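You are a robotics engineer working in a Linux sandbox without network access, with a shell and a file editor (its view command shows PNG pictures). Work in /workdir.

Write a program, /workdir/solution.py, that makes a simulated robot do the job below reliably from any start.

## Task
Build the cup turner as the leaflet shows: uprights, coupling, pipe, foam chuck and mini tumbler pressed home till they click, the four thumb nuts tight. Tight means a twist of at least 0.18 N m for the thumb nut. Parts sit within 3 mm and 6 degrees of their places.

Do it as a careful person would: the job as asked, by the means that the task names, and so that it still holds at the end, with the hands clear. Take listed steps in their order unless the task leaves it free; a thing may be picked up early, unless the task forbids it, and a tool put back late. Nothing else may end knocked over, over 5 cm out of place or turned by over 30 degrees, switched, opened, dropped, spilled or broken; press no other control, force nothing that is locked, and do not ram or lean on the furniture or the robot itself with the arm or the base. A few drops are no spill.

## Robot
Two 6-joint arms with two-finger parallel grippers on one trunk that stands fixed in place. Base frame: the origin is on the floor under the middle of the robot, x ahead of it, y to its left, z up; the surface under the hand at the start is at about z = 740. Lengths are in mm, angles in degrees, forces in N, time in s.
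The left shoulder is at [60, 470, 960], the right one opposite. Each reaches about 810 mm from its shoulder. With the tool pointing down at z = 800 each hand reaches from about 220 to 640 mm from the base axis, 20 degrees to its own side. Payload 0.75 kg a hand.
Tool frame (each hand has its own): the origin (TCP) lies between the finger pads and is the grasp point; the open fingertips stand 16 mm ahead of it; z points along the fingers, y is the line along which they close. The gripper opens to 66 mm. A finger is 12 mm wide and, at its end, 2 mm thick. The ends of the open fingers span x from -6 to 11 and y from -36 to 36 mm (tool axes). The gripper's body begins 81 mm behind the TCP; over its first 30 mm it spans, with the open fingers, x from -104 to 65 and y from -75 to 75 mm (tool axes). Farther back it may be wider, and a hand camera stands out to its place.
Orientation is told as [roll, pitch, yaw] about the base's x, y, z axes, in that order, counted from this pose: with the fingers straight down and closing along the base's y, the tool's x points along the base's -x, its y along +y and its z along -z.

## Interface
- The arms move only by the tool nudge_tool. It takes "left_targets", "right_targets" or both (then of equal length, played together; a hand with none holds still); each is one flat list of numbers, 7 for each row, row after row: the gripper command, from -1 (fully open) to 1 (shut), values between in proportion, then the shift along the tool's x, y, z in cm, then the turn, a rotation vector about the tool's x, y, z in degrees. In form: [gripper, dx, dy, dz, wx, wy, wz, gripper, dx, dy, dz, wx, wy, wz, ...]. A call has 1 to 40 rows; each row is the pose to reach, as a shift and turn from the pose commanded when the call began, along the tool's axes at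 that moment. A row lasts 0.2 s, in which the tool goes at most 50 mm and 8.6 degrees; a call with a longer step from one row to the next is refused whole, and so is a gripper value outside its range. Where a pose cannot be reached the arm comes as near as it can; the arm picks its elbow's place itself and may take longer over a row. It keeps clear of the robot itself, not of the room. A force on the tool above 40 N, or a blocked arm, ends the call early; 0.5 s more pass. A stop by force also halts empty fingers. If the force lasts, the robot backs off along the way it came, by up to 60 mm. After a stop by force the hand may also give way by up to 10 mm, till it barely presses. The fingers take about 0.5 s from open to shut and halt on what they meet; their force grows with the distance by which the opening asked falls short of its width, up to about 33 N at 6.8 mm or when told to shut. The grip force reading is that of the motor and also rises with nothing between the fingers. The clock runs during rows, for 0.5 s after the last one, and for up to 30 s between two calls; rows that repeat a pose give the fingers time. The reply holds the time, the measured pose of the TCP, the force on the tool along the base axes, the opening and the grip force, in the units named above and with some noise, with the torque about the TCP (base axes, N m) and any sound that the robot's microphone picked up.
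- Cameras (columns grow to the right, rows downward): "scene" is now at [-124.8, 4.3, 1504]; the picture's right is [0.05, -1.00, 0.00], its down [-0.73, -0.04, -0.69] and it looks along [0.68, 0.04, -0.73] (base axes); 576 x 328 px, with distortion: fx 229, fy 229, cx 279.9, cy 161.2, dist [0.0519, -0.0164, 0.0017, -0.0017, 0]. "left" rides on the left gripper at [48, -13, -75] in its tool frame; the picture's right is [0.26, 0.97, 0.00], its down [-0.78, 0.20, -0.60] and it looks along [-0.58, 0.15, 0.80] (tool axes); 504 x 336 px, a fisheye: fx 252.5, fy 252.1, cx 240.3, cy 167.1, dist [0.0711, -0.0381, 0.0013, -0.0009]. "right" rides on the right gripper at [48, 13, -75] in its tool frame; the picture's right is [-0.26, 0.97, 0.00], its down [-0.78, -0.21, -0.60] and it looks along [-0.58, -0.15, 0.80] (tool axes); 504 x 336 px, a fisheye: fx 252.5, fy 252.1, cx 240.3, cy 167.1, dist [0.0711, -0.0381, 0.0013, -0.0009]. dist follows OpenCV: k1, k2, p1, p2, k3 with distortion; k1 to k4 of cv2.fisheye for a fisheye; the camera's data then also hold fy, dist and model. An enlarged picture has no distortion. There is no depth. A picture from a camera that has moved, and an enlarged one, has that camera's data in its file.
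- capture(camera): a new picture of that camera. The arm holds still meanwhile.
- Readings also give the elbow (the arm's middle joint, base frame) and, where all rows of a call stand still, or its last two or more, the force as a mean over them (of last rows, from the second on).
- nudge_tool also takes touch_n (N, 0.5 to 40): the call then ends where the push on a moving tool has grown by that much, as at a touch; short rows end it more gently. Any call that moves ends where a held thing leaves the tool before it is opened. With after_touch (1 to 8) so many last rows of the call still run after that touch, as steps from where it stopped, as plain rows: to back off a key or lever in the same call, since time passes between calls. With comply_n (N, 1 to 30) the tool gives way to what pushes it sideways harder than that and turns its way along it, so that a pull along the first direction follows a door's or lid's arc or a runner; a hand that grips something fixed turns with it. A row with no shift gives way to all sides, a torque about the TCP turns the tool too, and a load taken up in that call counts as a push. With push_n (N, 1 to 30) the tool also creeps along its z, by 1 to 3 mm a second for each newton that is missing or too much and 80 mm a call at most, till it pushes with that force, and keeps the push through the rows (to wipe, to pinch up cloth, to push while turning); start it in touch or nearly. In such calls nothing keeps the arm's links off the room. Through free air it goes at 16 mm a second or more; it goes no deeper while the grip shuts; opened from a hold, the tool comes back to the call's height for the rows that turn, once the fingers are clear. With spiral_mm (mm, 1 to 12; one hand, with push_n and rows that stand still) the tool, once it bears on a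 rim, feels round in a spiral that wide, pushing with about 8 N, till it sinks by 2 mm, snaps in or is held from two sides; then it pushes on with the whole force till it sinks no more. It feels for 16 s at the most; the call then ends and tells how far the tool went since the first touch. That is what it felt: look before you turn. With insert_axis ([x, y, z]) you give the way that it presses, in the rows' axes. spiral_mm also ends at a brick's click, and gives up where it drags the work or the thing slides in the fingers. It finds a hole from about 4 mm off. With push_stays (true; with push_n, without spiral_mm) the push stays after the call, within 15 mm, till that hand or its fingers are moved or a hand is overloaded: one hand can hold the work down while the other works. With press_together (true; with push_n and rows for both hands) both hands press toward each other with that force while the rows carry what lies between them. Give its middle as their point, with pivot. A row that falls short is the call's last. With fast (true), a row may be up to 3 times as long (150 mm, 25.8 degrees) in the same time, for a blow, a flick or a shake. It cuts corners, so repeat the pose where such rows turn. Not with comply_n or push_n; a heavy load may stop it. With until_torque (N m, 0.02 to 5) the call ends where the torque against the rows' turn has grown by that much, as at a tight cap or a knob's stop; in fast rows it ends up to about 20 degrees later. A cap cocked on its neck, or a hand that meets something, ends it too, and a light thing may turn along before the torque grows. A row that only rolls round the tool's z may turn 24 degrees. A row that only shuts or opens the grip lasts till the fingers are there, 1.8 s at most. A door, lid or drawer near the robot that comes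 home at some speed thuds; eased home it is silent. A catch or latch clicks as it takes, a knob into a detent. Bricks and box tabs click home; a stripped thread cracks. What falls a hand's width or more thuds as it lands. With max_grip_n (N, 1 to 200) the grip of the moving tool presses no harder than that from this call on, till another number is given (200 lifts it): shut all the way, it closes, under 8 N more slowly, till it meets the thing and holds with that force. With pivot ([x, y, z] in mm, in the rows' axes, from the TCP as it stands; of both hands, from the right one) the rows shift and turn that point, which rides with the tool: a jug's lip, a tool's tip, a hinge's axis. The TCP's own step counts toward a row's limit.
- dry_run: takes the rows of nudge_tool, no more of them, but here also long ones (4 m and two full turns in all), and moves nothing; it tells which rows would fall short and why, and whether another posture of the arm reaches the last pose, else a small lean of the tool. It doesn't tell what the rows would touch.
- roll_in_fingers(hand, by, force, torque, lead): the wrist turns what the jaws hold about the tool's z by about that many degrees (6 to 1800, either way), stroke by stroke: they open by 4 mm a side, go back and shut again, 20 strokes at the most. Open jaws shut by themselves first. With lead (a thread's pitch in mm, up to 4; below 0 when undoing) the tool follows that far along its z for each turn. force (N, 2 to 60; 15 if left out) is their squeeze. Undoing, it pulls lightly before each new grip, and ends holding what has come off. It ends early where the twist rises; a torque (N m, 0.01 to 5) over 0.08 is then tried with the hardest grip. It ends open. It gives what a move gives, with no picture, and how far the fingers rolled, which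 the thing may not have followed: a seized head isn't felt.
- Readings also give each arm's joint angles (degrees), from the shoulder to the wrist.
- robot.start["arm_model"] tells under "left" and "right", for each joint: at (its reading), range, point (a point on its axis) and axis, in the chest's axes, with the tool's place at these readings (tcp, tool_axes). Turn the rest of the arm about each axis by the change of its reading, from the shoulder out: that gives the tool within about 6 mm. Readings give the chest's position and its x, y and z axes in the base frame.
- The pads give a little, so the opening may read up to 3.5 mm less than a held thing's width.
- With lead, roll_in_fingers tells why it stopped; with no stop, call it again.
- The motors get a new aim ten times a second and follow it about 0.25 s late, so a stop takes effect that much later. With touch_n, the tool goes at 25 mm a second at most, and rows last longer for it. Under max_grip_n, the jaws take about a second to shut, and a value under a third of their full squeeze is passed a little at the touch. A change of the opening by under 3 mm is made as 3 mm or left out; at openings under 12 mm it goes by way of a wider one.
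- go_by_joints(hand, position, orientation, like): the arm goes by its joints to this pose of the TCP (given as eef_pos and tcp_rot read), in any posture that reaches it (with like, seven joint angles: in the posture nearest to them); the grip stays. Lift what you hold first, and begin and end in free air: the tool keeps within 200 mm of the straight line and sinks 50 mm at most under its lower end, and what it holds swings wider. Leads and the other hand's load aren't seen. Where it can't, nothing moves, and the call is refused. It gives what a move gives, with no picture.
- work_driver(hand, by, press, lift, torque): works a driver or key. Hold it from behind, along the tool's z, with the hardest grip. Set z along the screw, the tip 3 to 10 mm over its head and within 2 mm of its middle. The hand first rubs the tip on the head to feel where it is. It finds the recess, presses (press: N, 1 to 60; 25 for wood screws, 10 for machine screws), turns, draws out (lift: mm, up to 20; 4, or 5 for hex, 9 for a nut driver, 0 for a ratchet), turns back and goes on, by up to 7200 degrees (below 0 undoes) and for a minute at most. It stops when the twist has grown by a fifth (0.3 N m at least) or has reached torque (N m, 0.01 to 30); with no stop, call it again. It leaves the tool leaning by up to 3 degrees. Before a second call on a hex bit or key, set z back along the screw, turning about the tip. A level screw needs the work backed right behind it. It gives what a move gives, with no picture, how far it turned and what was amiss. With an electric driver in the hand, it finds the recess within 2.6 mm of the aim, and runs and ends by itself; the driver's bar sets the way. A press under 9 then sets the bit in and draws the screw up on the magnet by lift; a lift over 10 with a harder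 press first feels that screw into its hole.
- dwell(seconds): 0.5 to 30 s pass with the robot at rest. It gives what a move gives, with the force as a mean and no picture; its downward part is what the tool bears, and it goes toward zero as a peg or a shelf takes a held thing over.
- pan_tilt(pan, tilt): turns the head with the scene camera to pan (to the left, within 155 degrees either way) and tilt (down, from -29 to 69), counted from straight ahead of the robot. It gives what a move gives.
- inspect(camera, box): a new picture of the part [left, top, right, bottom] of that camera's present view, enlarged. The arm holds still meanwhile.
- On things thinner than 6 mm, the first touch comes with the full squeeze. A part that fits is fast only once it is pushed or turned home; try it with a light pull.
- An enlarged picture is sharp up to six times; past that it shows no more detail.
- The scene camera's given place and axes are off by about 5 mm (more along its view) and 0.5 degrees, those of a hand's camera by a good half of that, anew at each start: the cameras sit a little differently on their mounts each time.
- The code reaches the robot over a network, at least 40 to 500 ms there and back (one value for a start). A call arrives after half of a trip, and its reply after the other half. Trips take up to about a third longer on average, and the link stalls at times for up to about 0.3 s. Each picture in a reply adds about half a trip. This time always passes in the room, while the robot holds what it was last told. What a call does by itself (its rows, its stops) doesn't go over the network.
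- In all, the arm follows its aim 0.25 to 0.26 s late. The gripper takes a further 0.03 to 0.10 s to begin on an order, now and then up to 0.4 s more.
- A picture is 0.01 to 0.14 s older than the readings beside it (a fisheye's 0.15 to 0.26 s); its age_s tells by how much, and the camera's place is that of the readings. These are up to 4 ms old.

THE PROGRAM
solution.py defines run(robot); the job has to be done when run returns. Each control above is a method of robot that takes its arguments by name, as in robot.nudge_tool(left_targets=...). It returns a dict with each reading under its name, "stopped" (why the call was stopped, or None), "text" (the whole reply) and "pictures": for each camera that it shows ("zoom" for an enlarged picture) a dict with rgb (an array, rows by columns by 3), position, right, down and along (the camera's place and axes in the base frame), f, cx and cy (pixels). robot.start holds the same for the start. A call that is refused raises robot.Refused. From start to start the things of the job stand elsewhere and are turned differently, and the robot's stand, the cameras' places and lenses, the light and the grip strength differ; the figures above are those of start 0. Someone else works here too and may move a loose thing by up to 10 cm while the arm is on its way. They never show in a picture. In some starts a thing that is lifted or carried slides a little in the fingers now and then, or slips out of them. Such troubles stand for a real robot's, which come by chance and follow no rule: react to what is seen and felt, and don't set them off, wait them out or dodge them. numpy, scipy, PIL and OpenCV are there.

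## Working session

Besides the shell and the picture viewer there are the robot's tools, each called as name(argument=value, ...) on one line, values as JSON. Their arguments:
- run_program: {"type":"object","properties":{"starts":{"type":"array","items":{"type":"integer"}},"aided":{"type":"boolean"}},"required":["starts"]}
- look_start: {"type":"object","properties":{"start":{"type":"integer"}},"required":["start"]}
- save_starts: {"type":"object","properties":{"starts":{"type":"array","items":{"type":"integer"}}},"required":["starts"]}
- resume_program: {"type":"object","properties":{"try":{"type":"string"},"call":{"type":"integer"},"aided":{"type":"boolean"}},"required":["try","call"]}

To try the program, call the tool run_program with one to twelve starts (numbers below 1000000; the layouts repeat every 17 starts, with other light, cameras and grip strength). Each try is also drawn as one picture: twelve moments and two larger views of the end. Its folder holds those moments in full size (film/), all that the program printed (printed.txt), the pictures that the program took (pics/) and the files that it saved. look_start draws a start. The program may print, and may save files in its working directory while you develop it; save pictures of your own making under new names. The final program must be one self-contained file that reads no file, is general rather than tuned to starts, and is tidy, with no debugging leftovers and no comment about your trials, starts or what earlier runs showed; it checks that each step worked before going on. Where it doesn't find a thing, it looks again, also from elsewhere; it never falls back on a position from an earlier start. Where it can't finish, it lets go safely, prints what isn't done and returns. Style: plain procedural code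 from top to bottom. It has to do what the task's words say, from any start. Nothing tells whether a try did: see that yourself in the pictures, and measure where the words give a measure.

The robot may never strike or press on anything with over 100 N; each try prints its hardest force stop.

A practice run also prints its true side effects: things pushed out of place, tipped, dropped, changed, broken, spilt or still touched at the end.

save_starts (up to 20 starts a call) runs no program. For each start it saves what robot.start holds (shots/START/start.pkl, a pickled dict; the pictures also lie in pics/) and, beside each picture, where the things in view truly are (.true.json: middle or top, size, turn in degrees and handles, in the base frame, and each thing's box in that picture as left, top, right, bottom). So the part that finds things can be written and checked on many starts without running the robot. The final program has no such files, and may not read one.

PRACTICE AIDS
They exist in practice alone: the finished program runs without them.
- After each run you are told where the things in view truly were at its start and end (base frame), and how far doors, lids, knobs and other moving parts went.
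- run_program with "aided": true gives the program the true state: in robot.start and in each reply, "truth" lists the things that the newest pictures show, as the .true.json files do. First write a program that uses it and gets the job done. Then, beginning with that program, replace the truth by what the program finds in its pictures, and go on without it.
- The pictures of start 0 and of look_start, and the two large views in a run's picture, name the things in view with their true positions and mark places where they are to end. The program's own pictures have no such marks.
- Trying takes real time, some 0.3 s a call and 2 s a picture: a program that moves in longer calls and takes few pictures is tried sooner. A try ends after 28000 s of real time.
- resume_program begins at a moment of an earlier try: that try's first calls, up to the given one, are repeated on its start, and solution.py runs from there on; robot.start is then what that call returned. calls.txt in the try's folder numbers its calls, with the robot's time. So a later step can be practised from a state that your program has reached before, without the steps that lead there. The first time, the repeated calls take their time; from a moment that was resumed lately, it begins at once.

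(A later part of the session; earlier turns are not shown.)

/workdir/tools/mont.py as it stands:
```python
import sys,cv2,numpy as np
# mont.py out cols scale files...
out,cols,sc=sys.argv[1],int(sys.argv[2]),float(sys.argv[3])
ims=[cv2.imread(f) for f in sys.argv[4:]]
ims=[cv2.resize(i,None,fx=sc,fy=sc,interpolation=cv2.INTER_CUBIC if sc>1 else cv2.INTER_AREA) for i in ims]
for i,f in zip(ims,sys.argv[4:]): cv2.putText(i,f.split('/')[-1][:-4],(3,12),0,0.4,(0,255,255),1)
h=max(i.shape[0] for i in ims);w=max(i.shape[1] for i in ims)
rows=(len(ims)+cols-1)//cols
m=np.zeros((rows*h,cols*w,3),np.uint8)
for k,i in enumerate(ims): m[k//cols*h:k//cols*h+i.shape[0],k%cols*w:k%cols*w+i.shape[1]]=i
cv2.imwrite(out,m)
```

```bash
cd /workdir; grep -n "SEAT 13" -A400 runs/037_start43/log.txt | cut -c1-210 | grep -v "settle" | sed 's/^[0-9]*-//' | head -230
```

```text
554:[495 1012s] === SEAT 13 pipe clamp
[495 1012s] station [312.   44.  740.1] base [312.   44.  740.1] -91
[495 1012s] PLAN pipe clamp left w 20 firm here tcp [418.3 371.4 779.2] z [0.0, 0.0, -1.0] x [-1.0, -0.01, -0.0] 0.3s
[498 1020s]   #228 pipe clamp left sc 0.89 su 7 [-1.3 -0.7  2.9  0.5 -0.1 -0.1] TRUE ([415.0, 368.0, 760.0], -90.0, 0) [414.  370.7 763.1] 0.4s
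[502 1026s]   shut tcp [417.2 369.8 782.9] F [ 0.6 -0.1 -0.3] M [0.02, -0.15, 0.0] w 18.8 g 32.8
[503 1028s] PLAN pipe clamp left w 20 firm seat tcp [315.5  51.9 873.4] z [0.0, -0.0, -1.0] x [-1.0, 0.02, -0.0] 0.3s
[505 1032s]   #229 base+ left sc 0.59 su 14 [-4.6  1.1 -1.8  0.3 -0.4 -1.8] 0.7s
[506 1032s]   #230 base+ scene sc 0.57 su 1 [-0.4 -0.5 -0.9 -0.  -0.1  0. ] 0.6s
[506 1032s]   #232 pipe clamp left+scene sc 0.52 su 4 [-0.2  0.4  0.3  1.1  0.2 -0.3] TRUE ([311.0, 51.0, 907.0], -91.0, 1) [311.2  52.4 906.6] 0.7s
[506 1032s]   #234 pipe clamp left+scene sc 0.49 su 1 [-0.2 -0.   0.6  0.7  0.6  0.4] TRUE ([311.0, 51.0, 907.0], -91.0, 1) [311.2  52.  906.9] 0.8s
[506 1032s]   held seen True [   6.5    0.1    0.5   -0.4   -1.7 -179.7]
[509 1039s]   #235 base+ left sc 0.60 su 3 [-0.3 -1.5 -1.7  0.2 -0.4 -0. ] 0.7s
[510 1039s]   #236 base+ scene sc 0.58 su 1 [-0.7  0.7 -0.9 -0.  -0.1  0. ] 0.7s
[510 1039s]   #238 pipe clamp left+scene sc 0.65 su 2 [ 0.1 -0.3 -0.3 -0.3 -0.4  0.4] TRUE ([307.0, 51.0, 893.0], -93.0, 2) [307.5  52.8 891.9] 0.7s
[510 1039s]   held seen True [  6.5  -0.2   0.8  -0.2   1.3 179.9]
[511 1043s]   push n2 f0 miss [-1.  -0.1 -0.6  0.   0.1  0.2] tcp [310.1  51.5 906.1] F [ 0.1 -0.4  2.7]
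[512 1044s]   push n2 f0 miss [ 0.1 -0.  -1.5 -0.1  0.2 -0.1] tcp [311.3  51.7 899.6] F [ 0.4 -1.2  1.4]
[513 1046s]   push n3 f0 miss [ 0.2 -0.1 -0.2 -0.1  0.1  0.1] tcp [311.5  51.6 889.4] F [ 0.6 -0.8  2.3]
[514 1047s]   push n3 f0 miss [ 0.3 -0.2 -0.5 -0.1  0.1  0.1] tcp [311.6  51.6 878.9] F [ 0.8 -0.6  1.8]
[515 1049s]   push n2 f0 miss [ 0.3 -0.4 -0.2 -0.1  0.1  0. ] tcp [311.7  51.5 873.7] F [ 1.1 -0.7  1.9]
[516 1050s]   push n2 f0 miss [ 0.4 -0.5  2.5 -0.2  0.   0.1] tcp [311.7  51.4 871.2] F [ 0.4 -0.8 10.2]
[517 1051s]   work_in left 0.3 tcp [311.6  51.3 871.4] F [ 1.1 -1.  -0.4] M [-0.05, 0.01, 0.01] w 18.8 g 32.9
[520 1054s]   #239 base+ left sc 0.59 su 2 [-0.7 -1.2 -1.3  0.  -0.4  0. ] 0.7s
[520 1054s]   #240 pipe clamp left sc 0.80 su 1 [ 0.4  0.1 -1.6 -0.2  0.6  0.1] TRUE ([307.0, 49.0, 852.0], -93.0, 0) [308.   51.2 849.8] 0.4s
[520 1054s]   look_in_seat True 0.80 [-0.1  0.2  0.  -0.6 -0.2  0.1]
[520 1054s] SAVED 14 real 1616 cpu 205 {'real_nudge_tool': 1092, 'n_nudge_tool': 398, 'real_pan_tilt': 1, 'n_pan_tilt': 1, 'real_capture': 1, 'n_capture': 1, 'real_inspect': 182, 'n_inspect': 120}
[520 1054s] === SEAT 14 washer
[520 1054s] station [308.   43.1 740.1] base [308.   43.1 740.1] -93
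[520 1054s] PLAN washer left w 16.4 firm here tcp [326.4 334.6 773.2] z [0.0, 0.0, -1.0] x [-0.97, 0.25, -0.0] 0.9s
[522 1061s]   #241 washer left sc 0.59 su 0 [-0.2 -0.1  0.3 -0.1 -0.5  0. ] TRUE ([323.0, 333.0, 760.0], 90.0, 0) [323.4 335.2 761. ] 0.3s
[525 1067s]   shut tcp [326.9 334.5 773.4] F [ 0.6 -0.2 -0.4] M [-0.03, -0.03, 0.03] w 15.3 g 33.1
[526 1068s] PLAN washer left w 16.4 firm seat tcp [352.   49.9 881.6] z [0.0, 0.0, -1.0] x [-0.98, -0.21, -0.0] 0.8s
[528 1073s]   #242 base+ left sc 0.52 su 2 [-0.8  0.4 -1.2  0.3 -0.2  0.1] 0.9s
[528 1073s]   #243 washer left sc 0.58 su 2 [ 0.1  0.3  0.3  0.1  1.5 -0. ] TRUE ([345.0, 48.0, 901.0], 118.0, 2) [347.3  49.6 898.1] 0.2s
[528 1073s]   #244 washer left sc 0.70 su 2 [-2.  -0.7  4.7 -1.3  5.8  0. ] TRUE ([345.0, 48.0, 901.0], 118.0, 2) [345.2  48.6 902.5] 0.3s
[528 1073s]   held seen True [   5.3    2.7   -4.9   -5.5    4.3 -104.9]
[528 1073s] PRINT Setback: the washer has slid in the fingers.
[530 1077s] station [307.5  44.  740.1] base [307.5  44.  740.1] -93
[530 1077s] PLAN washer left w 16.4 firm seat tcp [352.9  50.  877.5] z [0.1, -0.0, -0.99] x [-0.99, 0.05, -0.11] 0.8s
[532 1080s]   #245 base+ left sc 0.61 su 2 [-0.3 -0.5 -0.9  0.4 -0.2 -0. ] 0.8s
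[532 1080s]   #246 washer left sc 0.66 su 0 [ 0.1 -0.  -0.2  0.2  0.2 -0. ] TRUE ([348.0, 48.0, 898.0], 103.0, 5) [347.5  49.5 899.1] 0.1s
[532 1080s]   held seen True [   5.2    2.6   -4.7   -5.9    4.3 -104.9]
[535 1084s]   #247 base+ left sc 0.64 su 2 [-0.1 -0.2 -0.8  0.5 -0.2  0.1] 0.8s
[535 1084s]   #248 washer left sc 0.67 su 0 [ 0.3  0.  -0.4  0.2 -0.3 -0. ] TRUE ([348.0, 47.0, 882.0], 103.0, 5) [347.6  48.7 883.3] 0.1s
[535 1084s]   held seen True [   5.     2.6   -4.3   -5.7    3.9 -104.8]
[536 1087s]   push n2 f0 miss [-0.9  0.1 -1.6 -0.1 -0.1 -0.1] tcp [351.2  49.5 885.6] F [ 1.1 -1.7  1.7]
[537 1088s]   push n2 f0 miss [-0.8  0.6 -1.4  0.1  0.1  0. ] tcp [351.4  50.1 879.2] F [-1.   0.4  4. ]
[538 1090s]   push n2 f0 miss [-0.6  0.4  4.6  0.2 -0.1  0.1] tcp [351.6  49.9 879.1] F [-1.8  1.4 11.5]
[539 1091s]   push n1 f4 miss [-0.4  0.4  2.4  0.1  0.  -0.1] tcp [351.8  49.9 879. ] F [-0.8  0.  14.7]
[540 1092s]   push n1 f8 miss [-0.3  0.3  2.5 -0.   0.  -0.1] tcp [351.9  49.8 879. ] F [ 0.2 -1.7 18.4]
[541 1093s]   work_in left 5.5 tcp [351.3  49.6 879. ] F [-1.1 -0.9  4.4] M [0.08, 0.03, 0.0] w 15.3 g 33.1
[544 1096s]   #249 base+ left sc 0.62 su 1 [-0.2 -1.2 -0.8  0.1 -0.3 -0.1] 0.8s
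[544 1096s]   #250 washer left sc 0.68 su 1 [ 0.5  0.2  0.2  0.4  0.7 -0.1] TRUE ([347.0, 48.0, 865.0], 103.0, 0) [348.   49.5 864.9] 0.2s
[544 1096s]   look_in_seat True 0.68 [-0.1  0.5  0.  -0.6  0.5 -0.1]
[544 1096s] SAVED 15 real 1675 cpu 215 {'real_nudge_tool': 1133, 'n_nudge_tool': 417, 'real_pan_tilt': 1, 'n_pan_tilt': 1, 'real_capture': 1, 'n_capture': 1, 'real_inspect': 188, 'n_inspect': 125}
[544 1096s] === SEAT 15 washer
[544 1096s] station [307.8  43.6 740.1] base [307.8  43.6 740.1] -93
[544 1096s] PLAN washer left w 16.4 firm here tcp [326.6 280.  773.2] z [0.0, 0.0, -1.0] x [-0.87, 0.49, -0.0] 0.7s
[546 1102s]   #251 washer left sc 0.62 su 1 [-0.5 -0.1  1.  -0.6 -0.2  0.3] TRUE ([323.0, 279.0, 760.0], 90.0, 0) [323.5 281.4 761.6] 0.3s
[549 1108s]   shut tcp [325.8 280.  774.1] F [ 0.1 -0.6 -0.1] M [0.08, -0.01, -0.02] w 15.8 g 32.9
[550 1109s] PLAN washer left w 16.4 firm seat tcp [270.9  52.8 881.7] z [-0.0, 0.0, -1.0] x [-0.95, 0.31, 0.0] 0.8s
[552 1114s]   #252 base+ left sc 0.58 su 2 [-0.2  0.1 -0.4  0.2 -0.4  0. ] 0.7s
[552 1114s]   #253 washer left sc 0.63 su 1 [ 0.2  0.  -0.2  0.8  1.4 -0. ] TRUE ([264.0, 56.0, 896.0], 102.0, 1) [265.4  56.8 894. ] 0.1s
[552 1114s]   held seen True [   3.7    2.6    0.    -1.8    0.5 -120. ]
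[554 1116s]   #254 base+ left sc 0.56 su 1 [-0.9 -0.4 -0.5  0.3 -0.3  0. ] 0.8s
[554 1116s]   #255 washer left sc 0.63 su 0 [-0.1  0.   0.1  0.3  0.3 -0. ] TRUE ([266.0, 52.0, 886.0], 102.0, 1) [267.   53.3 884.1] 0.1s
[554 1116s]   held seen True [   3.7    2.5   -0.    -2.4    0.5 -120. ]
[555 1119s]   push n2 f0 miss [ 0.9 -0.8  0.2  0.1 -0.1  0.1] tcp [270.3  51.9 891.9] F [ 1.3 -0.7  1.1]
[556 1120s]   push n2 f0 miss [ 0.7 -0.8  0.5 -0.  -0.1  0.1] tcp [270.1  52.  887.4] F [ 1.4 -0.9  2.4]
[557 1122s]   push n2 f0 miss [ 0.7 -0.6  0.1  0.1 -0.2  0.2] tcp [270.1  52.2 882.5] F [ 0.8 -0.4  1.8]
[558 1123s]   push n2 f0 miss [ 0.3 -0.5 -0.4  0.  -0.1  0.2] tcp [269.8  52.3 877.9] F [ 0.  -0.9  6.1]
[559 1124s]   work_in left 0.6 tcp [269.3  52.6 878.4] F [-0.8  3.7 -2. ] M [-0.06, -0.1, 0.0] w 15.8 g 33.0
[562 1127s]   #256 base+ left sc 0.50 su 2 [ 0.1 -0.3 -1.   0.3 -0.3  0. ] 0.7s
[562 1127s]   #257 washer left sc 0.63 su 1 [-0.4 -0.  -1.7 -1.1  0.4  0. ] TRUE ([266.0, 52.0, 865.0], 102.0, 0) [267.4  53.5 862.4] 0.2s
[562 1127s]   look_in_seat True 0.63 [-0.1 -0.4  0.  -0.6 -1.   0. ]
[562 1127s] SAVED 16 real 1713 cpu 221 {'real_nudge_tool': 1160, 'n_nudge_tool': 431, 'real_pan_tilt': 1, 'n_pan_tilt': 1, 'real_capture': 1, 'n_capture': 1, 'real_inspect': 193, 'n_inspect': 129}
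[562 1127s] === SEAT 16 thumb nut
[562 1127s] station [308.1  44.  740.1] base [308.1  44.  740.1] -93
[562 1127s] PLAN thumb nut right w 31  here tcp [ 315.5 -264.7  766. ] z [0.12, -0.0, -0.99] x [-0.96, 0.24, -0.12] 10.8s
[565 1146s]   #258 thumb nut right sc 0.67 su 4 [-2.  -1.1  2.7 -0.4  3.1 -1.1] TRUE ([312.0, -269.0, 753.0], 60.0, 63) [ 315.7 -266.   753.8] 0.6s
[565 1146s]   #259 search thumb nut right sc 0.67 su 0 ov 0.67 [ 315.8 -266.   753.7] up [0.0, -0.89, 0.45] 7.3s
[570 1161s]   shut tcp [ 314.8 -265.4  767.7] F [ 0.   0.8 -0.2] M [-0.05, 0.01, 0.05] w 30.0 g 32.5
[571 1163s] PLAN thumb nut right w 31  stop tcp [ 286.5 -150.9  766. ] z [0.05, -0.09, -0.99] x [0.5, -0.86, 0.11] 11.3s
[573 1180s]   #260 thumb nut right sc 0.68 su 0 [-0.   0.2  0.6  0.2 -0.1 -0. ] TRUE ([285.0, -156.0, 776.0], -169.0, 54) [ 286.9 -153.3  776.8] 0.2s
[573 1180s]   held seen True [  12.9   -0.1   20.6 -155.9   -0.2   89.7]
[577 1187s] PLAN thumb nut right w 27  here tcp [ 295.1 -157.3  766. ] z [-0.41, 0.01, -0.91] x [-0.16, 0.98, 0.08] 3.4s
[579 1197s]   #261 thumb nut right sc 0.09 su 6 [-3.3  6.2 -0.  -1.3  0.1 -0.8] TRUE ([280.0, -146.0, 748.0], -176.0, 0) [ 284.3 -145.3  752. ] 0.4s
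[579 1197s]   #262 search thumb nut right sc 0.75 su 0 ov 0.76 [ 281.7 -143.7  748.6] up [-0.0, -0.01, 1.0] 5.4s
[579 1197s] PLAN thumb nut right w 27  here tcp [ 281.9 -146.5  765.6] z [0.0, -0.01, -1.0] x [-0.07, 1.0, -0.01] 2.6s
[581 1208s]   #263 thumb nut right sc 0.77 su 0 [ 0.4 -0.5  0.  -0.1 -0.2 -0. ] TRUE ([280.0, -146.0, 748.0], -176.0, 0) [ 282.2 -144.1  748.7] 0.3s
[585 1215s]   shut tcp [ 282.8 -146.6  765.8] F [ 0.5  0.7 -0.1] M [-0.14, 0.11, -0.02] w 25.8 g 33.1
[586 1216s] PLAN thumb nut right w 27  stop tcp [253.  -61.1 787.2] z [-0.0, -0.0, -1.0] x [-1.0, 0.0, 0.0] 2.5s
[588 1223s]   #264 thumb nut right sc 0.67 su 0 [-0.1 -0.1  0.4  0.  -0.   0.1] TRUE ([248.0, -64.0, 795.0], -90.0, 1) [250.7 -61.5 795.5] 0.4s
[588 1223s]   held seen True [ 1.8 -2.7 -0.3 -0.  -0.  59.9]
[592 1231s] PLAN thumb nut left w 27 firm here tcp [250.  -60.4 781.2] z [0.0, 0.0, -1.0] x [-1.0, -0.0, -0.0] 0.6s
[595 1239s]   #265 thumb nut left sc 0.45 su 4 [ 0.4 -0.1 -2.1  1.1 -1.1  0.2] TRUE ([247.0, -63.0, 769.0], -90.0, 0) [250.4 -60.5 768.1] 0.4s
[595 1239s]   #266 search thumb nut left sc 0.60 su 2 ov 0.29 [251.  -60.3 765.5] up [0.02, 0.02, 1.0] 5.8s
[598 1250s]   shut tcp [250.8 -61.5 776.8] F [ 0.5 -1.2 -0.1] M [0.1, 0.07, -0.01] w 25.9 g 33.0
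[599 1252s] PLAN thumb nut left w 27 firm seat tcp [348.   49.7 891.9] z [-0.0, -0.0, -1.0] x [-0.89, -0.46, 0.0] 0.6s
[601 1256s]   #267 base+ left sc 0.51 su 1 [-1.  -0.5 -1.1  0.1 -0.2 -0.2] 0.8s
[601 1256s]   #268 thumb nut left sc 0.71 su 1 [ 0.2  0.3  0.4 -0.  -0.  -0. ] TRUE ([349.0, 47.0, 906.0], -64.0, 1) [350.   49.3 905.1] 0.3s
[601 1256s]   held seen True [-0.9  0.2 -0.3  0.  -0.2  0. ]
[611 1269s]   #269 base+ left sc 0.57 su 2 [-0.2 -0.6  0.5  0.5 -0.   0.2] 0.7s
[611 1269s]   #270 thumb nut left sc 0.70 su 1 [ 0.   0.   0.1  0.9 -0.7 -0.1] TRUE ([346.0, 47.0, 894.0], -64.0, 0) [347.7  49.5 893.5] 0.2s
[611 1269s]   held seen True [-0.8  0.1 -0.4 -0.4 -1.2  0.2]
[618 1278s]   #271 base+ left sc 0.57 su 3 [ 0.6 -0.8 -2.2  0.2 -0.3 -0.1] 0.6s
[618 1278s]   #272 thumb nut left sc 0.69 su 1 [ 0.   0.   0.3  0.8 -0.6  0.2] TRUE ([347.0, 47.0, 894.0], -63.0, 0) [348.2  49.1 893.6] 0.3s
[618 1278s]   held seen True [-0.6  0.  -0.7 -0.9 -2.1 -0. ]
[628 1291s]   #273 base+ left sc 0.60 su 4 [ 0.2 -0.9 -2.7  0.2 -0.3 -0. ] 0.5s
[628 1291s]   #274 thumb nut left sc 0.68 su 0 [ 0.   0.1  0.3  0.3 -0.7  0.3] TRUE ([347.0, 46.0, 894.0], -63.0, 0) [348.7  48.5 893.4] 0.2s
[628 1291s]   held seen True [-0.5  0.1 -0.9 -0.9 -2.8 -0.3]
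[629 1294s]   >> nudge_tool None ['heard: pop']
[630 1295s] PRINT Setback: something is in the hand's way.
[632 1297s] station [309.   42.7 740.1] base [309.   42.7 740.1] -93
[632 1297s] PLAN thumb nut left w 27 firm seat tcp [348.9  48.2 890.9] z [-0.04, -0.04, -1.0] x [-0.89, -0.45, 0.05] 0.9s
[634 1299s]   #275 base+ left sc 0.48 su 6 [-1.8 -1.7 -1.6  0.4 -0.3  1. ] 0.6s
[634 1299s]   #276 thumb nut left sc 0.68 su 2 [ 0.1 -0.   0.8  1.2 -1.6 -0.3] TRUE ([345.0, 45.0, 896.0], -64.0, 1) [346.7  47.2 895.4] 0.3s
[634 1299s]   held seen True [-0.2 -0.  -1.7 -1.2 -4.8 -0.1]
[642 1311s]   >> nudge_tool None ['heard: snap']
[644 1312s]   #277 base+ left sc 0.59 su 6 [ 0.8  0.3 -3.1  0.  -0.3 -0.8] 0.6s
[644 1312s]   #278 thumb nut left sc 0.67 su 3 [ 0.2  0.1  1.5  1.2 -1.4  0.1] TRUE ([347.0, 46.0, 894.0], -64.0, 0) [348.2  48.2 893.4] 0.2s
[644 1312s]   held seen True [ 0.1 -0.1 -3.2 -1.6 -6.6 -0.2]
[648 1318s]   #279 base+ left sc 0.59 su 4 [-0.4 -0.3 -3.  -0.1 -0.3  0.1] 0.7s
[648 1318s]   #280 thumb nut left sc 0.67 su 6 [ 0.2  0.2  2.9  0.9 -0.8  0.2] TRUE ([347.0, 46.0, 894.0], -64.0, 0) [348.3  47.9 893.5] 0.3s
[648 1318s]   held seen True [ 0.3 -0.3 -6.1 -2.1 -7.7 -0.4]
[649 1320s]   >> nudge_tool None ['heard: pop']
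[656 1328s]   #281 base+ left sc 0.52 su 4 [-0.6 -0.1 -2.3  0.2 -0.3 -0.2] 0.7s
[656 1328s]   #282 thumb nut left sc 0.68 su 7 [ 0.1  0.2  2.9  1.3 -0.4  0.2] TRUE ([346.0, 45.0, 894.0], -64.0, 1) [348.3  46.9 893.4] 0.3s
[656 1328s]   held seen True [ 0.7 -0.5 -9.  -3.1 -8.6 -0.7]
[656 1328s] PRINT Setback: the thumb nut has slid in the fingers.
[658 1332s] station [308.6  41.5 740.1] base [308.6  41.5 740.1] -93
[658 1332s] PLAN thumb nut left w 27 firm seat tcp [348.4  47.1 882.8] z [-0.11, -0.12, -0.99] x [-0.89, -0.43, 0.15] 0.9s
[660 1334s]   #283 base+ left sc 0.58 su 4 [-1.1  1.1 -2.2  0.3 -0.2  0.3] 0.7s
[660 1334s]   #284 thumb nut left sc 0.69 su 0 [-0.1  0.   0.3  0.4 -1.  -0. ] TRUE ([346.0, 47.0, 895.0], -64.0, 0) [347.2  48.8 894.6] 0.3s
[660 1334s]   held seen True [ 1.  -0.4 -9.2 -3.  -9.6 -0.7]
[669 1346s]   #285 base+ left sc 0.53 su 2 [-0.8 -0.5  0.3  0.4 -0.3 -0.3] 0.8s
[669 1346s]   #286 thumb nut left sc 0.67 su 29 [ 0.4  0.6  6.4  0.5 -0.4 -0.4] TRUE ([346.0, 47.0, 894.0], -64.0, 0) [347.2  49.1 893.4] 0.3s
[669 1346s]   held seen True [  1.5  -0.4 -15.7  -3.3 -10.2  -0.3]
[669 1346s] PRINT Setback: the thumb nut has slid in the fingers.
[671 1350s] station [307.4  43.  740.1] base [307.4  43.  740.1] -93
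[671 1350s] PLAN thumb nut left w 27 firm seat tcp [348.7  49.9 876.1] z [0.13, 0.13, -0.98] x [0.88, 0.44, 0.18] 0.9s
[673 1357s]   #287 base+ left sc 0.63 su 1 [-0.1  0.7  0.4  0.1 -0.4  0.1] 0.7s
[673 1357s]   #288 thumb nut left sc 0.74 su 16 [-0.3 -0.4  4.4 -1.  -0.7  0.1] TRUE ([346.0, 48.0, 894.0], 117.0, 0) [346.1  49.8 893.2] 0.3s
[673 1357s]   held seen True [  1.8  -0.8 -20.1  -4.5 -10.   -0.5]
[680 1366s]   #289 base+ left sc 0.59 su 1 [-0.4 -0.3  0.4  0.2 -0.3  0. ] 0.6s
[680 1366s]   #290 thumb nut left sc 0.75 su 0 [ 0.1 -0.   0.4 -0.3  0.6  0.1] TRUE ([346.0, 48.0, 894.0], 116.0, 0) [346.3  49.4 893.2] 0.3s
[680 1366s]   held seen True [  2.1  -0.8 -20.5  -4.4 -10.7  -0.5]
[690 1379s]   #291 base+ left sc 0.61 su 5 [-0.9 -1.5 -1.3  0.1 -0.7  0. ] 0.6s
[690 1379s]   #292 thumb nut left sc 0.75 su 0 [ 0.  -0.   0.3 -0.4  0.7 -0. ] TRUE ([346.0, 47.0, 894.0], 116.0, 0) [346.4  48.8 893.3] 0.3s
[690 1379s]   held seen True [  2.3  -0.8 -20.8  -4.4 -11.5  -0.5]
[691 1382s]   push n2 f0 miss [ 1.   0.3  4.7  0.1 -0.6 -0.1] tcp [348.8  50.2 883.2] F [ 0.9 -2.6 18.2]
[692 1385s]   push n13 f4 miss [ 1.2  0.5  0.8  0.3 -0.   0.1] tcp [349.   50.4 882.9] F [-5.2  5.4 18.1]
[693 1386s]   push n1 f4 miss [ 0.1  0.7  2.4 -0.3 -0.2 -0.1] tcp [347.9  50.6 882.8] F [ 4.4 -5.9 11.4]
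[694 1390s]   push n13 f8 miss [ 3.2  1.7  0.4  0.2 -0.2  0.3] tcp [351.   51.6 882.2] F [-1.9  6.7 19.1]
[695 1391s]   push n2 f8 miss [ 2.9  1.4  2.4 -0.2 -0.6  0. ] tcp [350.7  51.3 882.1] F [ 4.5 -4.3 21.4]
[696 1394s]   push n13 f12 miss [ 3.1  2.9 -0.   0.5 -0.3  0.3] tcp [350.9  52.8 881. ] F [-1.3  5.7 21.8]
[697 1396s]   work_in left 16.8 tcp [351.3  52.8 881.1] F [ 1.3 -5.7 13.7] M [0.22, 0.25, 0.06] w 21.1 g 33.0
[698 1397s] PRINT Setback: the thumb nut did not go in.
[698 1397s] PRINT FAILED seat 16 thumb nut it failed 4 times
[700 1399s] PRINT Traceback (most recent call last):
  File "/workdir/dev.py", line 103, in drive
    try: S.persist(S.next_step,S.SEATS[k:],tries=4)
         ~~~~~~~~~^^^^^^^^^^^^^^^^^^^^^^^^^^^^^^^^^
  File "/workdir/runs/037_start43/core_used.py", line 2206, in persist
    raise Setback(f"it failed {tries} times")
core.Setback: it failed 4 times

During handling of the above exception, another exception occurred:

Traceback (most recent call last):
  File "/workdir/dev.py", line 108, in drive
    for h in S.HANDS: step(h)
                      ~~~~^^^
  File "/workdir/runs/037_start43/core_used.py", line 1710, in put_away
    raise Setback(f"there is no place to put the {thing['kind']}")
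core.Setback: there is no place to put the thumb nut
```

```bash
cd /workdir; cat /tmp/crop.py; ls runs/037_start43/pics | tail -30 | head -8; python tools/mont.py /tmp/m.jpg 3 1 runs/037_start43/ov/{250,268,270,274,284,290}.jpg; grep -n "SEAT 9" -A110 runs/037_start43/log.txt | cut -c1-190 | grep "nut left\|push\|work_in\|roll\|SEAT" | sed 's/^[0-9]*-//' | head -70
```

```text
import sys,pickle,cv2,numpy as np
sys.path.insert(0,'/workdir'); sys.path.insert(0,'/workdir/tools')
import importlib.util
sp=importlib.util.spec_from_file_location('core','/workdir/core.py'); S=importlib.util.module_from_spec(sp); sp.loader.exec_module(S)
import dev
def crop(fn,model=None,T=None,size=300,k=1.25):
    d=dev.replay(S,fn); v=d['view']; m=model or d.get('model') or S.MODELS[d['kind']]; T=d['fit']['pose'] if T is None else T
    px=S.project(v,S.apply(T,m['hull'])); c=(px.max(0)+px.min(0))/2; h=(px.max(0)-px.min(0)).max()/2*k; s=size/(2*h)
    A=np.array([[s,0,size/2-s*c[0]],[0,s,size/2-s*c[1]]]); raw=cv2.warpAffine(np.ascontiguousarray(d['pic']['rgb'][...,::-1]),A,(size,size),flags=cv2.INTER_CUBIC)
    ov=raw.copy(); kk=S.visible_edges(v,m,T)
    for p in S.project(v,S.apply(T,m['points'][kk])): cv2.circle(ov,tuple(np.round((A@np.r_[p,1])*8).astype(int)),5,(0,255,255),-1,cv2.LINE_AA,3)
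    cv2.putText(raw,fn.split('/')[-1][:-4],(3,12),0,0.45,(0,255,255),1)
    return np.vstack([raw,ov])
if __name__=='__main__':
    cv2.imwrite('/tmp/m.jpg',np.hstack([crop(f'/workdir/runs/{sys.argv[1]}/ov/{int(n):03d}.pkl') for n in sys.argv[2:]]))
646_zoom.json
646_zoom.png
653_zoom.json
653_zoom.png
659_zoom.json
659_zoom.png
669_zoom.json
669_zoom.png
395:[310 550s] === SEAT 9 thumb nut
[325 593s] PLAN thumb nut left w 27 firm here tcp [431.9  77.1 759.2] z [-0.0, 0.01, -1.0] x [-0.51, -0.86, -0.01] 0.5s
[328 602s]   #191 thumb nut left sc 0.78 su 0 [-0.3 -1.  -0.4  0.3 -0.9 -0.1] TRUE ([317.0, -182.0, 751.0], -63.0, 46) [431.6  76.2 747.8] 0.3s
[336 614s] PLAN thumb nut left w 27 firm seat tcp [350.9 166.4 905.5] z [-0.0, 0.01, -1.0] x [0.0, -1.0, -0.01] 0.5s
[338 618s]   #193 thumb nut left sc 0.75 su 1 [-0.2 -0.   0.4  0.3  0.1 -0.2] TRUE ([317.0, -182.0, 751.0], -63.0, 46) [349.6 167.3 915.5] 0.3s
[340 620s]   #195 thumb nut left sc 0.76 su 0 [-0.   0.  -0.  -0.1  0.1  0. ] TRUE ([317.0, -182.0, 751.0], -63.0, 46) [349.9 166.5 905.9] 0.3s
[341 623s]   push n2 f0 miss [-0.6  0.   0.3 -0.3 -0.2 -0.1] tcp [349.4 166.8 911.6] F [-0.2  0.5  2.9]
[342 624s]   push n2 f0 miss [ 0.5 -0.9  1.6 -0.3 -0.3 -0.1] tcp [350.4 165.9 908.2] F [-2.  -0.2  2.2]
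[343 625s]   push n2 f0 miss [ 0.1 -0.8  1.7 -0.3 -0.1 -0.1] tcp [350.1 166.  904.9] F [ 0.9 -1.9  8.5]
[344 626s]   work_in left 5.2 tcp [350.  165.8 904.9] F [-0.4 -0.5 -0.8] M [-0.07, 0.01, -0.02] w 25.9 g 32.4
[345 628s]   roll 20 False j5 -113.1 dq -0.3 twist -0.02 w 25.9 [350.3 165.8 904.9]
[346 632s]   roll 263 False j5 149.8 dq -0.4 twist -0.06 w 25.9 [349.4 165.9 904.7]
[348 639s]   roll 299 False j5 148.5 dq -0.6 twist 0.02 w 25.9 [349.9 166.2 905.3]
[350 647s]   roll 300 False j5 149.4 dq 0.1 twist -0.03 w 25.9 [350.3 166.2 905.4]
[352 655s]   roll 300 False j5 148.3 dq -0.9 twist -0.01 w 25.9 [350.1 166.3 905.6]
[354 663s]   roll 300 False j5 148.9 dq -0.2 twist -0.03 w 25.9 [350.5 166.6 905.8]
[356 671s]   roll 300 False j5 148.4 dq -0.7 twist 0.02 w 25.9 [350.7 166.7 906. ]
[358 679s]   roll 300 False j5 148.6 dq -0.6 twist -0.01 w 25.9 [350.7 166.9 906. ]
[360 685s]   roll 300 True j5 -68.2 dq 0.0 twist 0.11 w 25.9 [351.2 167.1 906.4]
[361 686s]   roll 10 False j5 -60.5 dq -2.3 twist -0.22 w 25.9 [351.3 167.2 906.2]
[362 688s]   roll 10 False j5 -51.0 dq -2.9 twist -0.33 w 25.9 [351.4 167.1 906.2]
[363 689s]   roll 4 False j5 -46.8 dq -2.6 twist -0.39 w 25.9 [351.4 167.1 906.1]
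[366 693s]   #197 thumb nut left sc 0.70 su 2 [ -0.1  -0.1  -0.8   1.5  -0.4 -25.8] TRUE ([317.0, -182.0, 751.0], -63.0, 46) [353.3 167.4 887.9] 0.5s
[366 693s] === SEAT 10 thumb nut
[392 788s] PLAN thumb nut left w 27 firm here tcp [432.3  77.2 759.2] z [0.01, 0.01, -1.0] x [-0.5, -0.87, -0.01] 0.6s
[395 797s]   #205 thumb nut left sc 0.77 su 0 [-0.  -1.  -0.2  0.4 -0.4  0.6] TRUE ([431.0, 72.0, 748.0], -90.0, 0) [432.4  76.3 748. ] 0.4s
[400 806s] PLAN thumb nut left w 27 firm seat tcp [273.6 165.7 905.4] z [-0.0, -0.0, -1.0] x [-0.86, -0.51, 0.0] 0.6s
[402 810s]   #207 thumb nut left sc 0.64 su 0 [-0.1  0.1  0.3 -0.  -0.  -0.1] TRUE ([273.0, 165.0, 920.0], -120.0, 1) [273.1 166.5 919.6] 0.4s
[405 814s]   #209 thumb nut left sc 0.66 su 0 [ 0.  -0.  -0.   0.  -0.  -0.1] TRUE ([273.0, 166.0, 906.0], -120.0, 1) [273.2 167.7 905.3] 0.4s
[406 817s]   push n2 f0 miss [-0.2  0.2  0.2 -0.1 -0.1 -0.1] tcp [273.5 167.2 910.8] F [ 1.3 -1.3  2. ]
[407 818s]   push n2 f0 miss [ 0.  -0.1  0.2 -0.1 -0.1 -0.1] tcp [273.8 166.9 906. ] F [ 0.1 -1.9  2.3]
[408 820s]   push n2 f0 miss [-0.4 -0.3  1.9 -0.1 -0.  -0.1] tcp [273.4 166.8 903.8] F [-0.9 -1.4 15.2]
[409 821s]   work_in left 4.9 tcp [273.2 166.8 903.8] F [ 0.7 -1.8  1.5] M [0.03, 0.06, 0.02] w 25.9 g 33.3
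[410 823s]   roll 20 False j5 -61.6 dq -0.5 twist -0.01 w 25.9 [273.2 166.7 903.8]
[411 826s]   roll 212 False j5 149.5 dq -0.9 twist -0.04 w 25.9 [272.5 167.2 903.7]
[413 833s]   roll 299 False j5 148.6 dq -0.7 twist -0.05 w 25.9 [272.7 167.5 903.6]
[415 841s]   roll 300 False j5 148.3 dq -1.0 twist -0.01 w 25.9 [273.5 167.7 903.5]
[417 850s]   roll 300 False j5 148.5 dq -0.8 twist -0.04 w 25.9 [273.2 168.  903.4]
[419 857s]   roll 300 False j5 148.8 dq -0.6 twist 0.01 w 26.1 [273.3 168.4 903.7]
[421 865s]   roll 300 False j5 148.6 dq -0.9 twist -0.02 w 26.1 [272.7 167.6 903.4]
[423 873s]   roll 300 False j5 148.2 dq -1.0 twist -0.02 w 26.1 [272.7 167.6 903.1]
[425 880s]   roll 300 True j5 -7.2 dq 0.0 twist 0.16 w 26.1 [272.8 168.  903.2]
[426 882s]   roll 10 False j5 0.1 dq -2.7 twist -0.25 w 25.9 [273.  168.3 903.3]
[427 883s]   roll 8 False j5 7.4 dq -2.9 twist -0.33 w 26.1 [273.2 168.6 903.3]
[428 884s]   roll 4 False j5 11.4 dq -2.9 twist -0.39 w 26.1 [273.2 168.6 903.2]
[431 887s]   #211 thumb nut left sc 0.71 su 3 [ -0.3  -0.6  -1.6   0.1  -0.2 -29.6] TRUE ([273.0, 166.0, 888.0], -151.0, 0) [273.7 166.3 887.3] 0.6s
[431 887s] === SEAT 11 coupling
```

View /tmp/m.jpg

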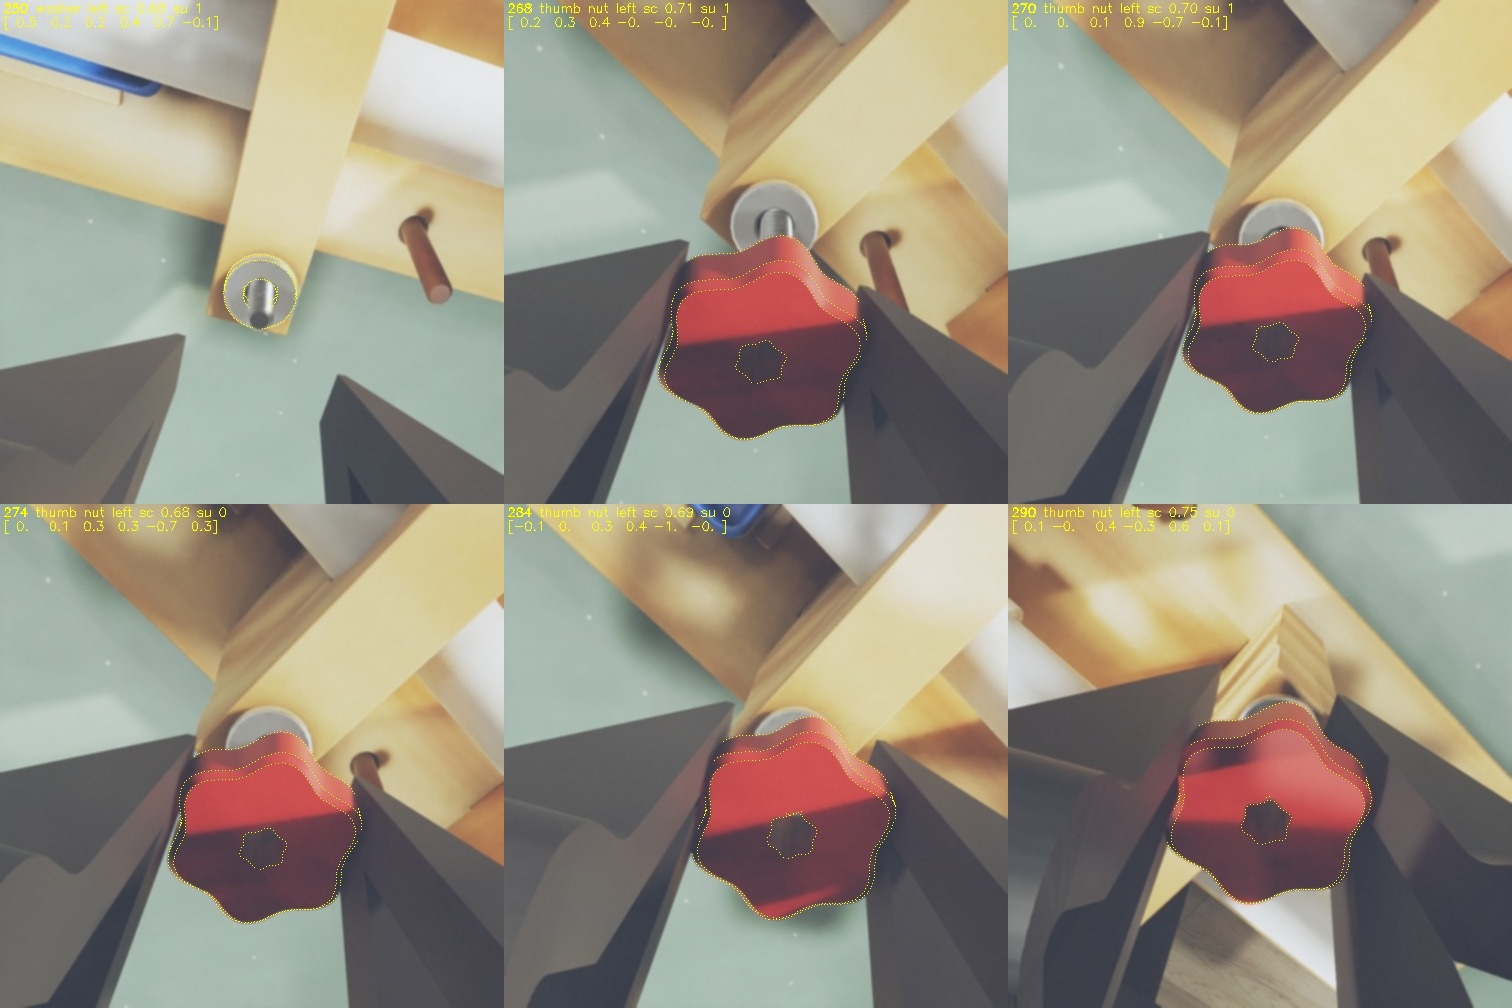

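```bash
cd /workdir; sed -n 598,632p runs/037_start43/calls.txt | cut -c1-330; grep -n "^\[6[0-3][0-9] " runs/037_start43/log.txt | grep settle; grep -h "thumb nut \(left\|right\).*TRUE" runs/03[67]*/log.txt | grep -o "TRUE (\[[^]]*\], [-0-9.]*, [0-9]*)" | awk -F'[][, ]+' '{print int($5)}' | awk '$1>870' | sort -n | uniq -c | tr '\n' ';'
```

```text
598 1250.4 s nudge_tool
599 1252.3 s nudge_tool
600 1255.8 s nudge_tool
601 1256.0 s inspect
602 1258.9 s nudge_tool
603 1260.2 s nudge_tool
604 1261.5 s nudge_tool
605 1262.8 s nudge_tool
606 1264.1 s nudge_tool
607 1265.4 s nudge_tool
608 1266.7 s nudge_tool
609 1268.0 s nudge_tool
610 1269.3 s nudge_tool
611 1269.5 s inspect
612 1271.8 s nudge_tool
613 1273.1 s nudge_tool
614 1274.4 s nudge_tool
615 1275.7 s nudge_tool
616 1277.0 s nudge_tool
617 1278.2 s nudge_tool
618 1278.5 s inspect
619 1280.8 s nudge_tool
620 1282.0 s nudge_tool
621 1283.3 s nudge_tool
622 1284.6 s nudge_tool
623 1286.0 s nudge_tool
624 1287.2 s nudge_tool
625 1288.6 s nudge_tool
626 1289.9 s nudge_tool
627 1291.2 s nudge_tool
628 1291.4 s inspect
629 1293.6 s nudge_tool
630 1294.8 s nudge_tool
631 1295.9 s nudge_tool
632 1297.0 s nudge_tool
673:[610 1269s]   settle 9 [ 0.5  0.3  3.  -0.1  0.1  0.1]
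677:[617 1278s]   settle 6 [ 0.6  0.6  1.4 -0.4 -0.1  0.1]
681:[627 1291s]   settle 9 [ 0.7 -0.2  3.8  0.6  0.2 -0. ]
     11 874;      7 876;      9 888;      3 890;     11 894;      2 895;      1 896;      1 903;      3 904;      7 905;      3 906;      2 907;      2 917;      1 918;      6 920;      2 923;      3 946;      2 947;      1 948;
```

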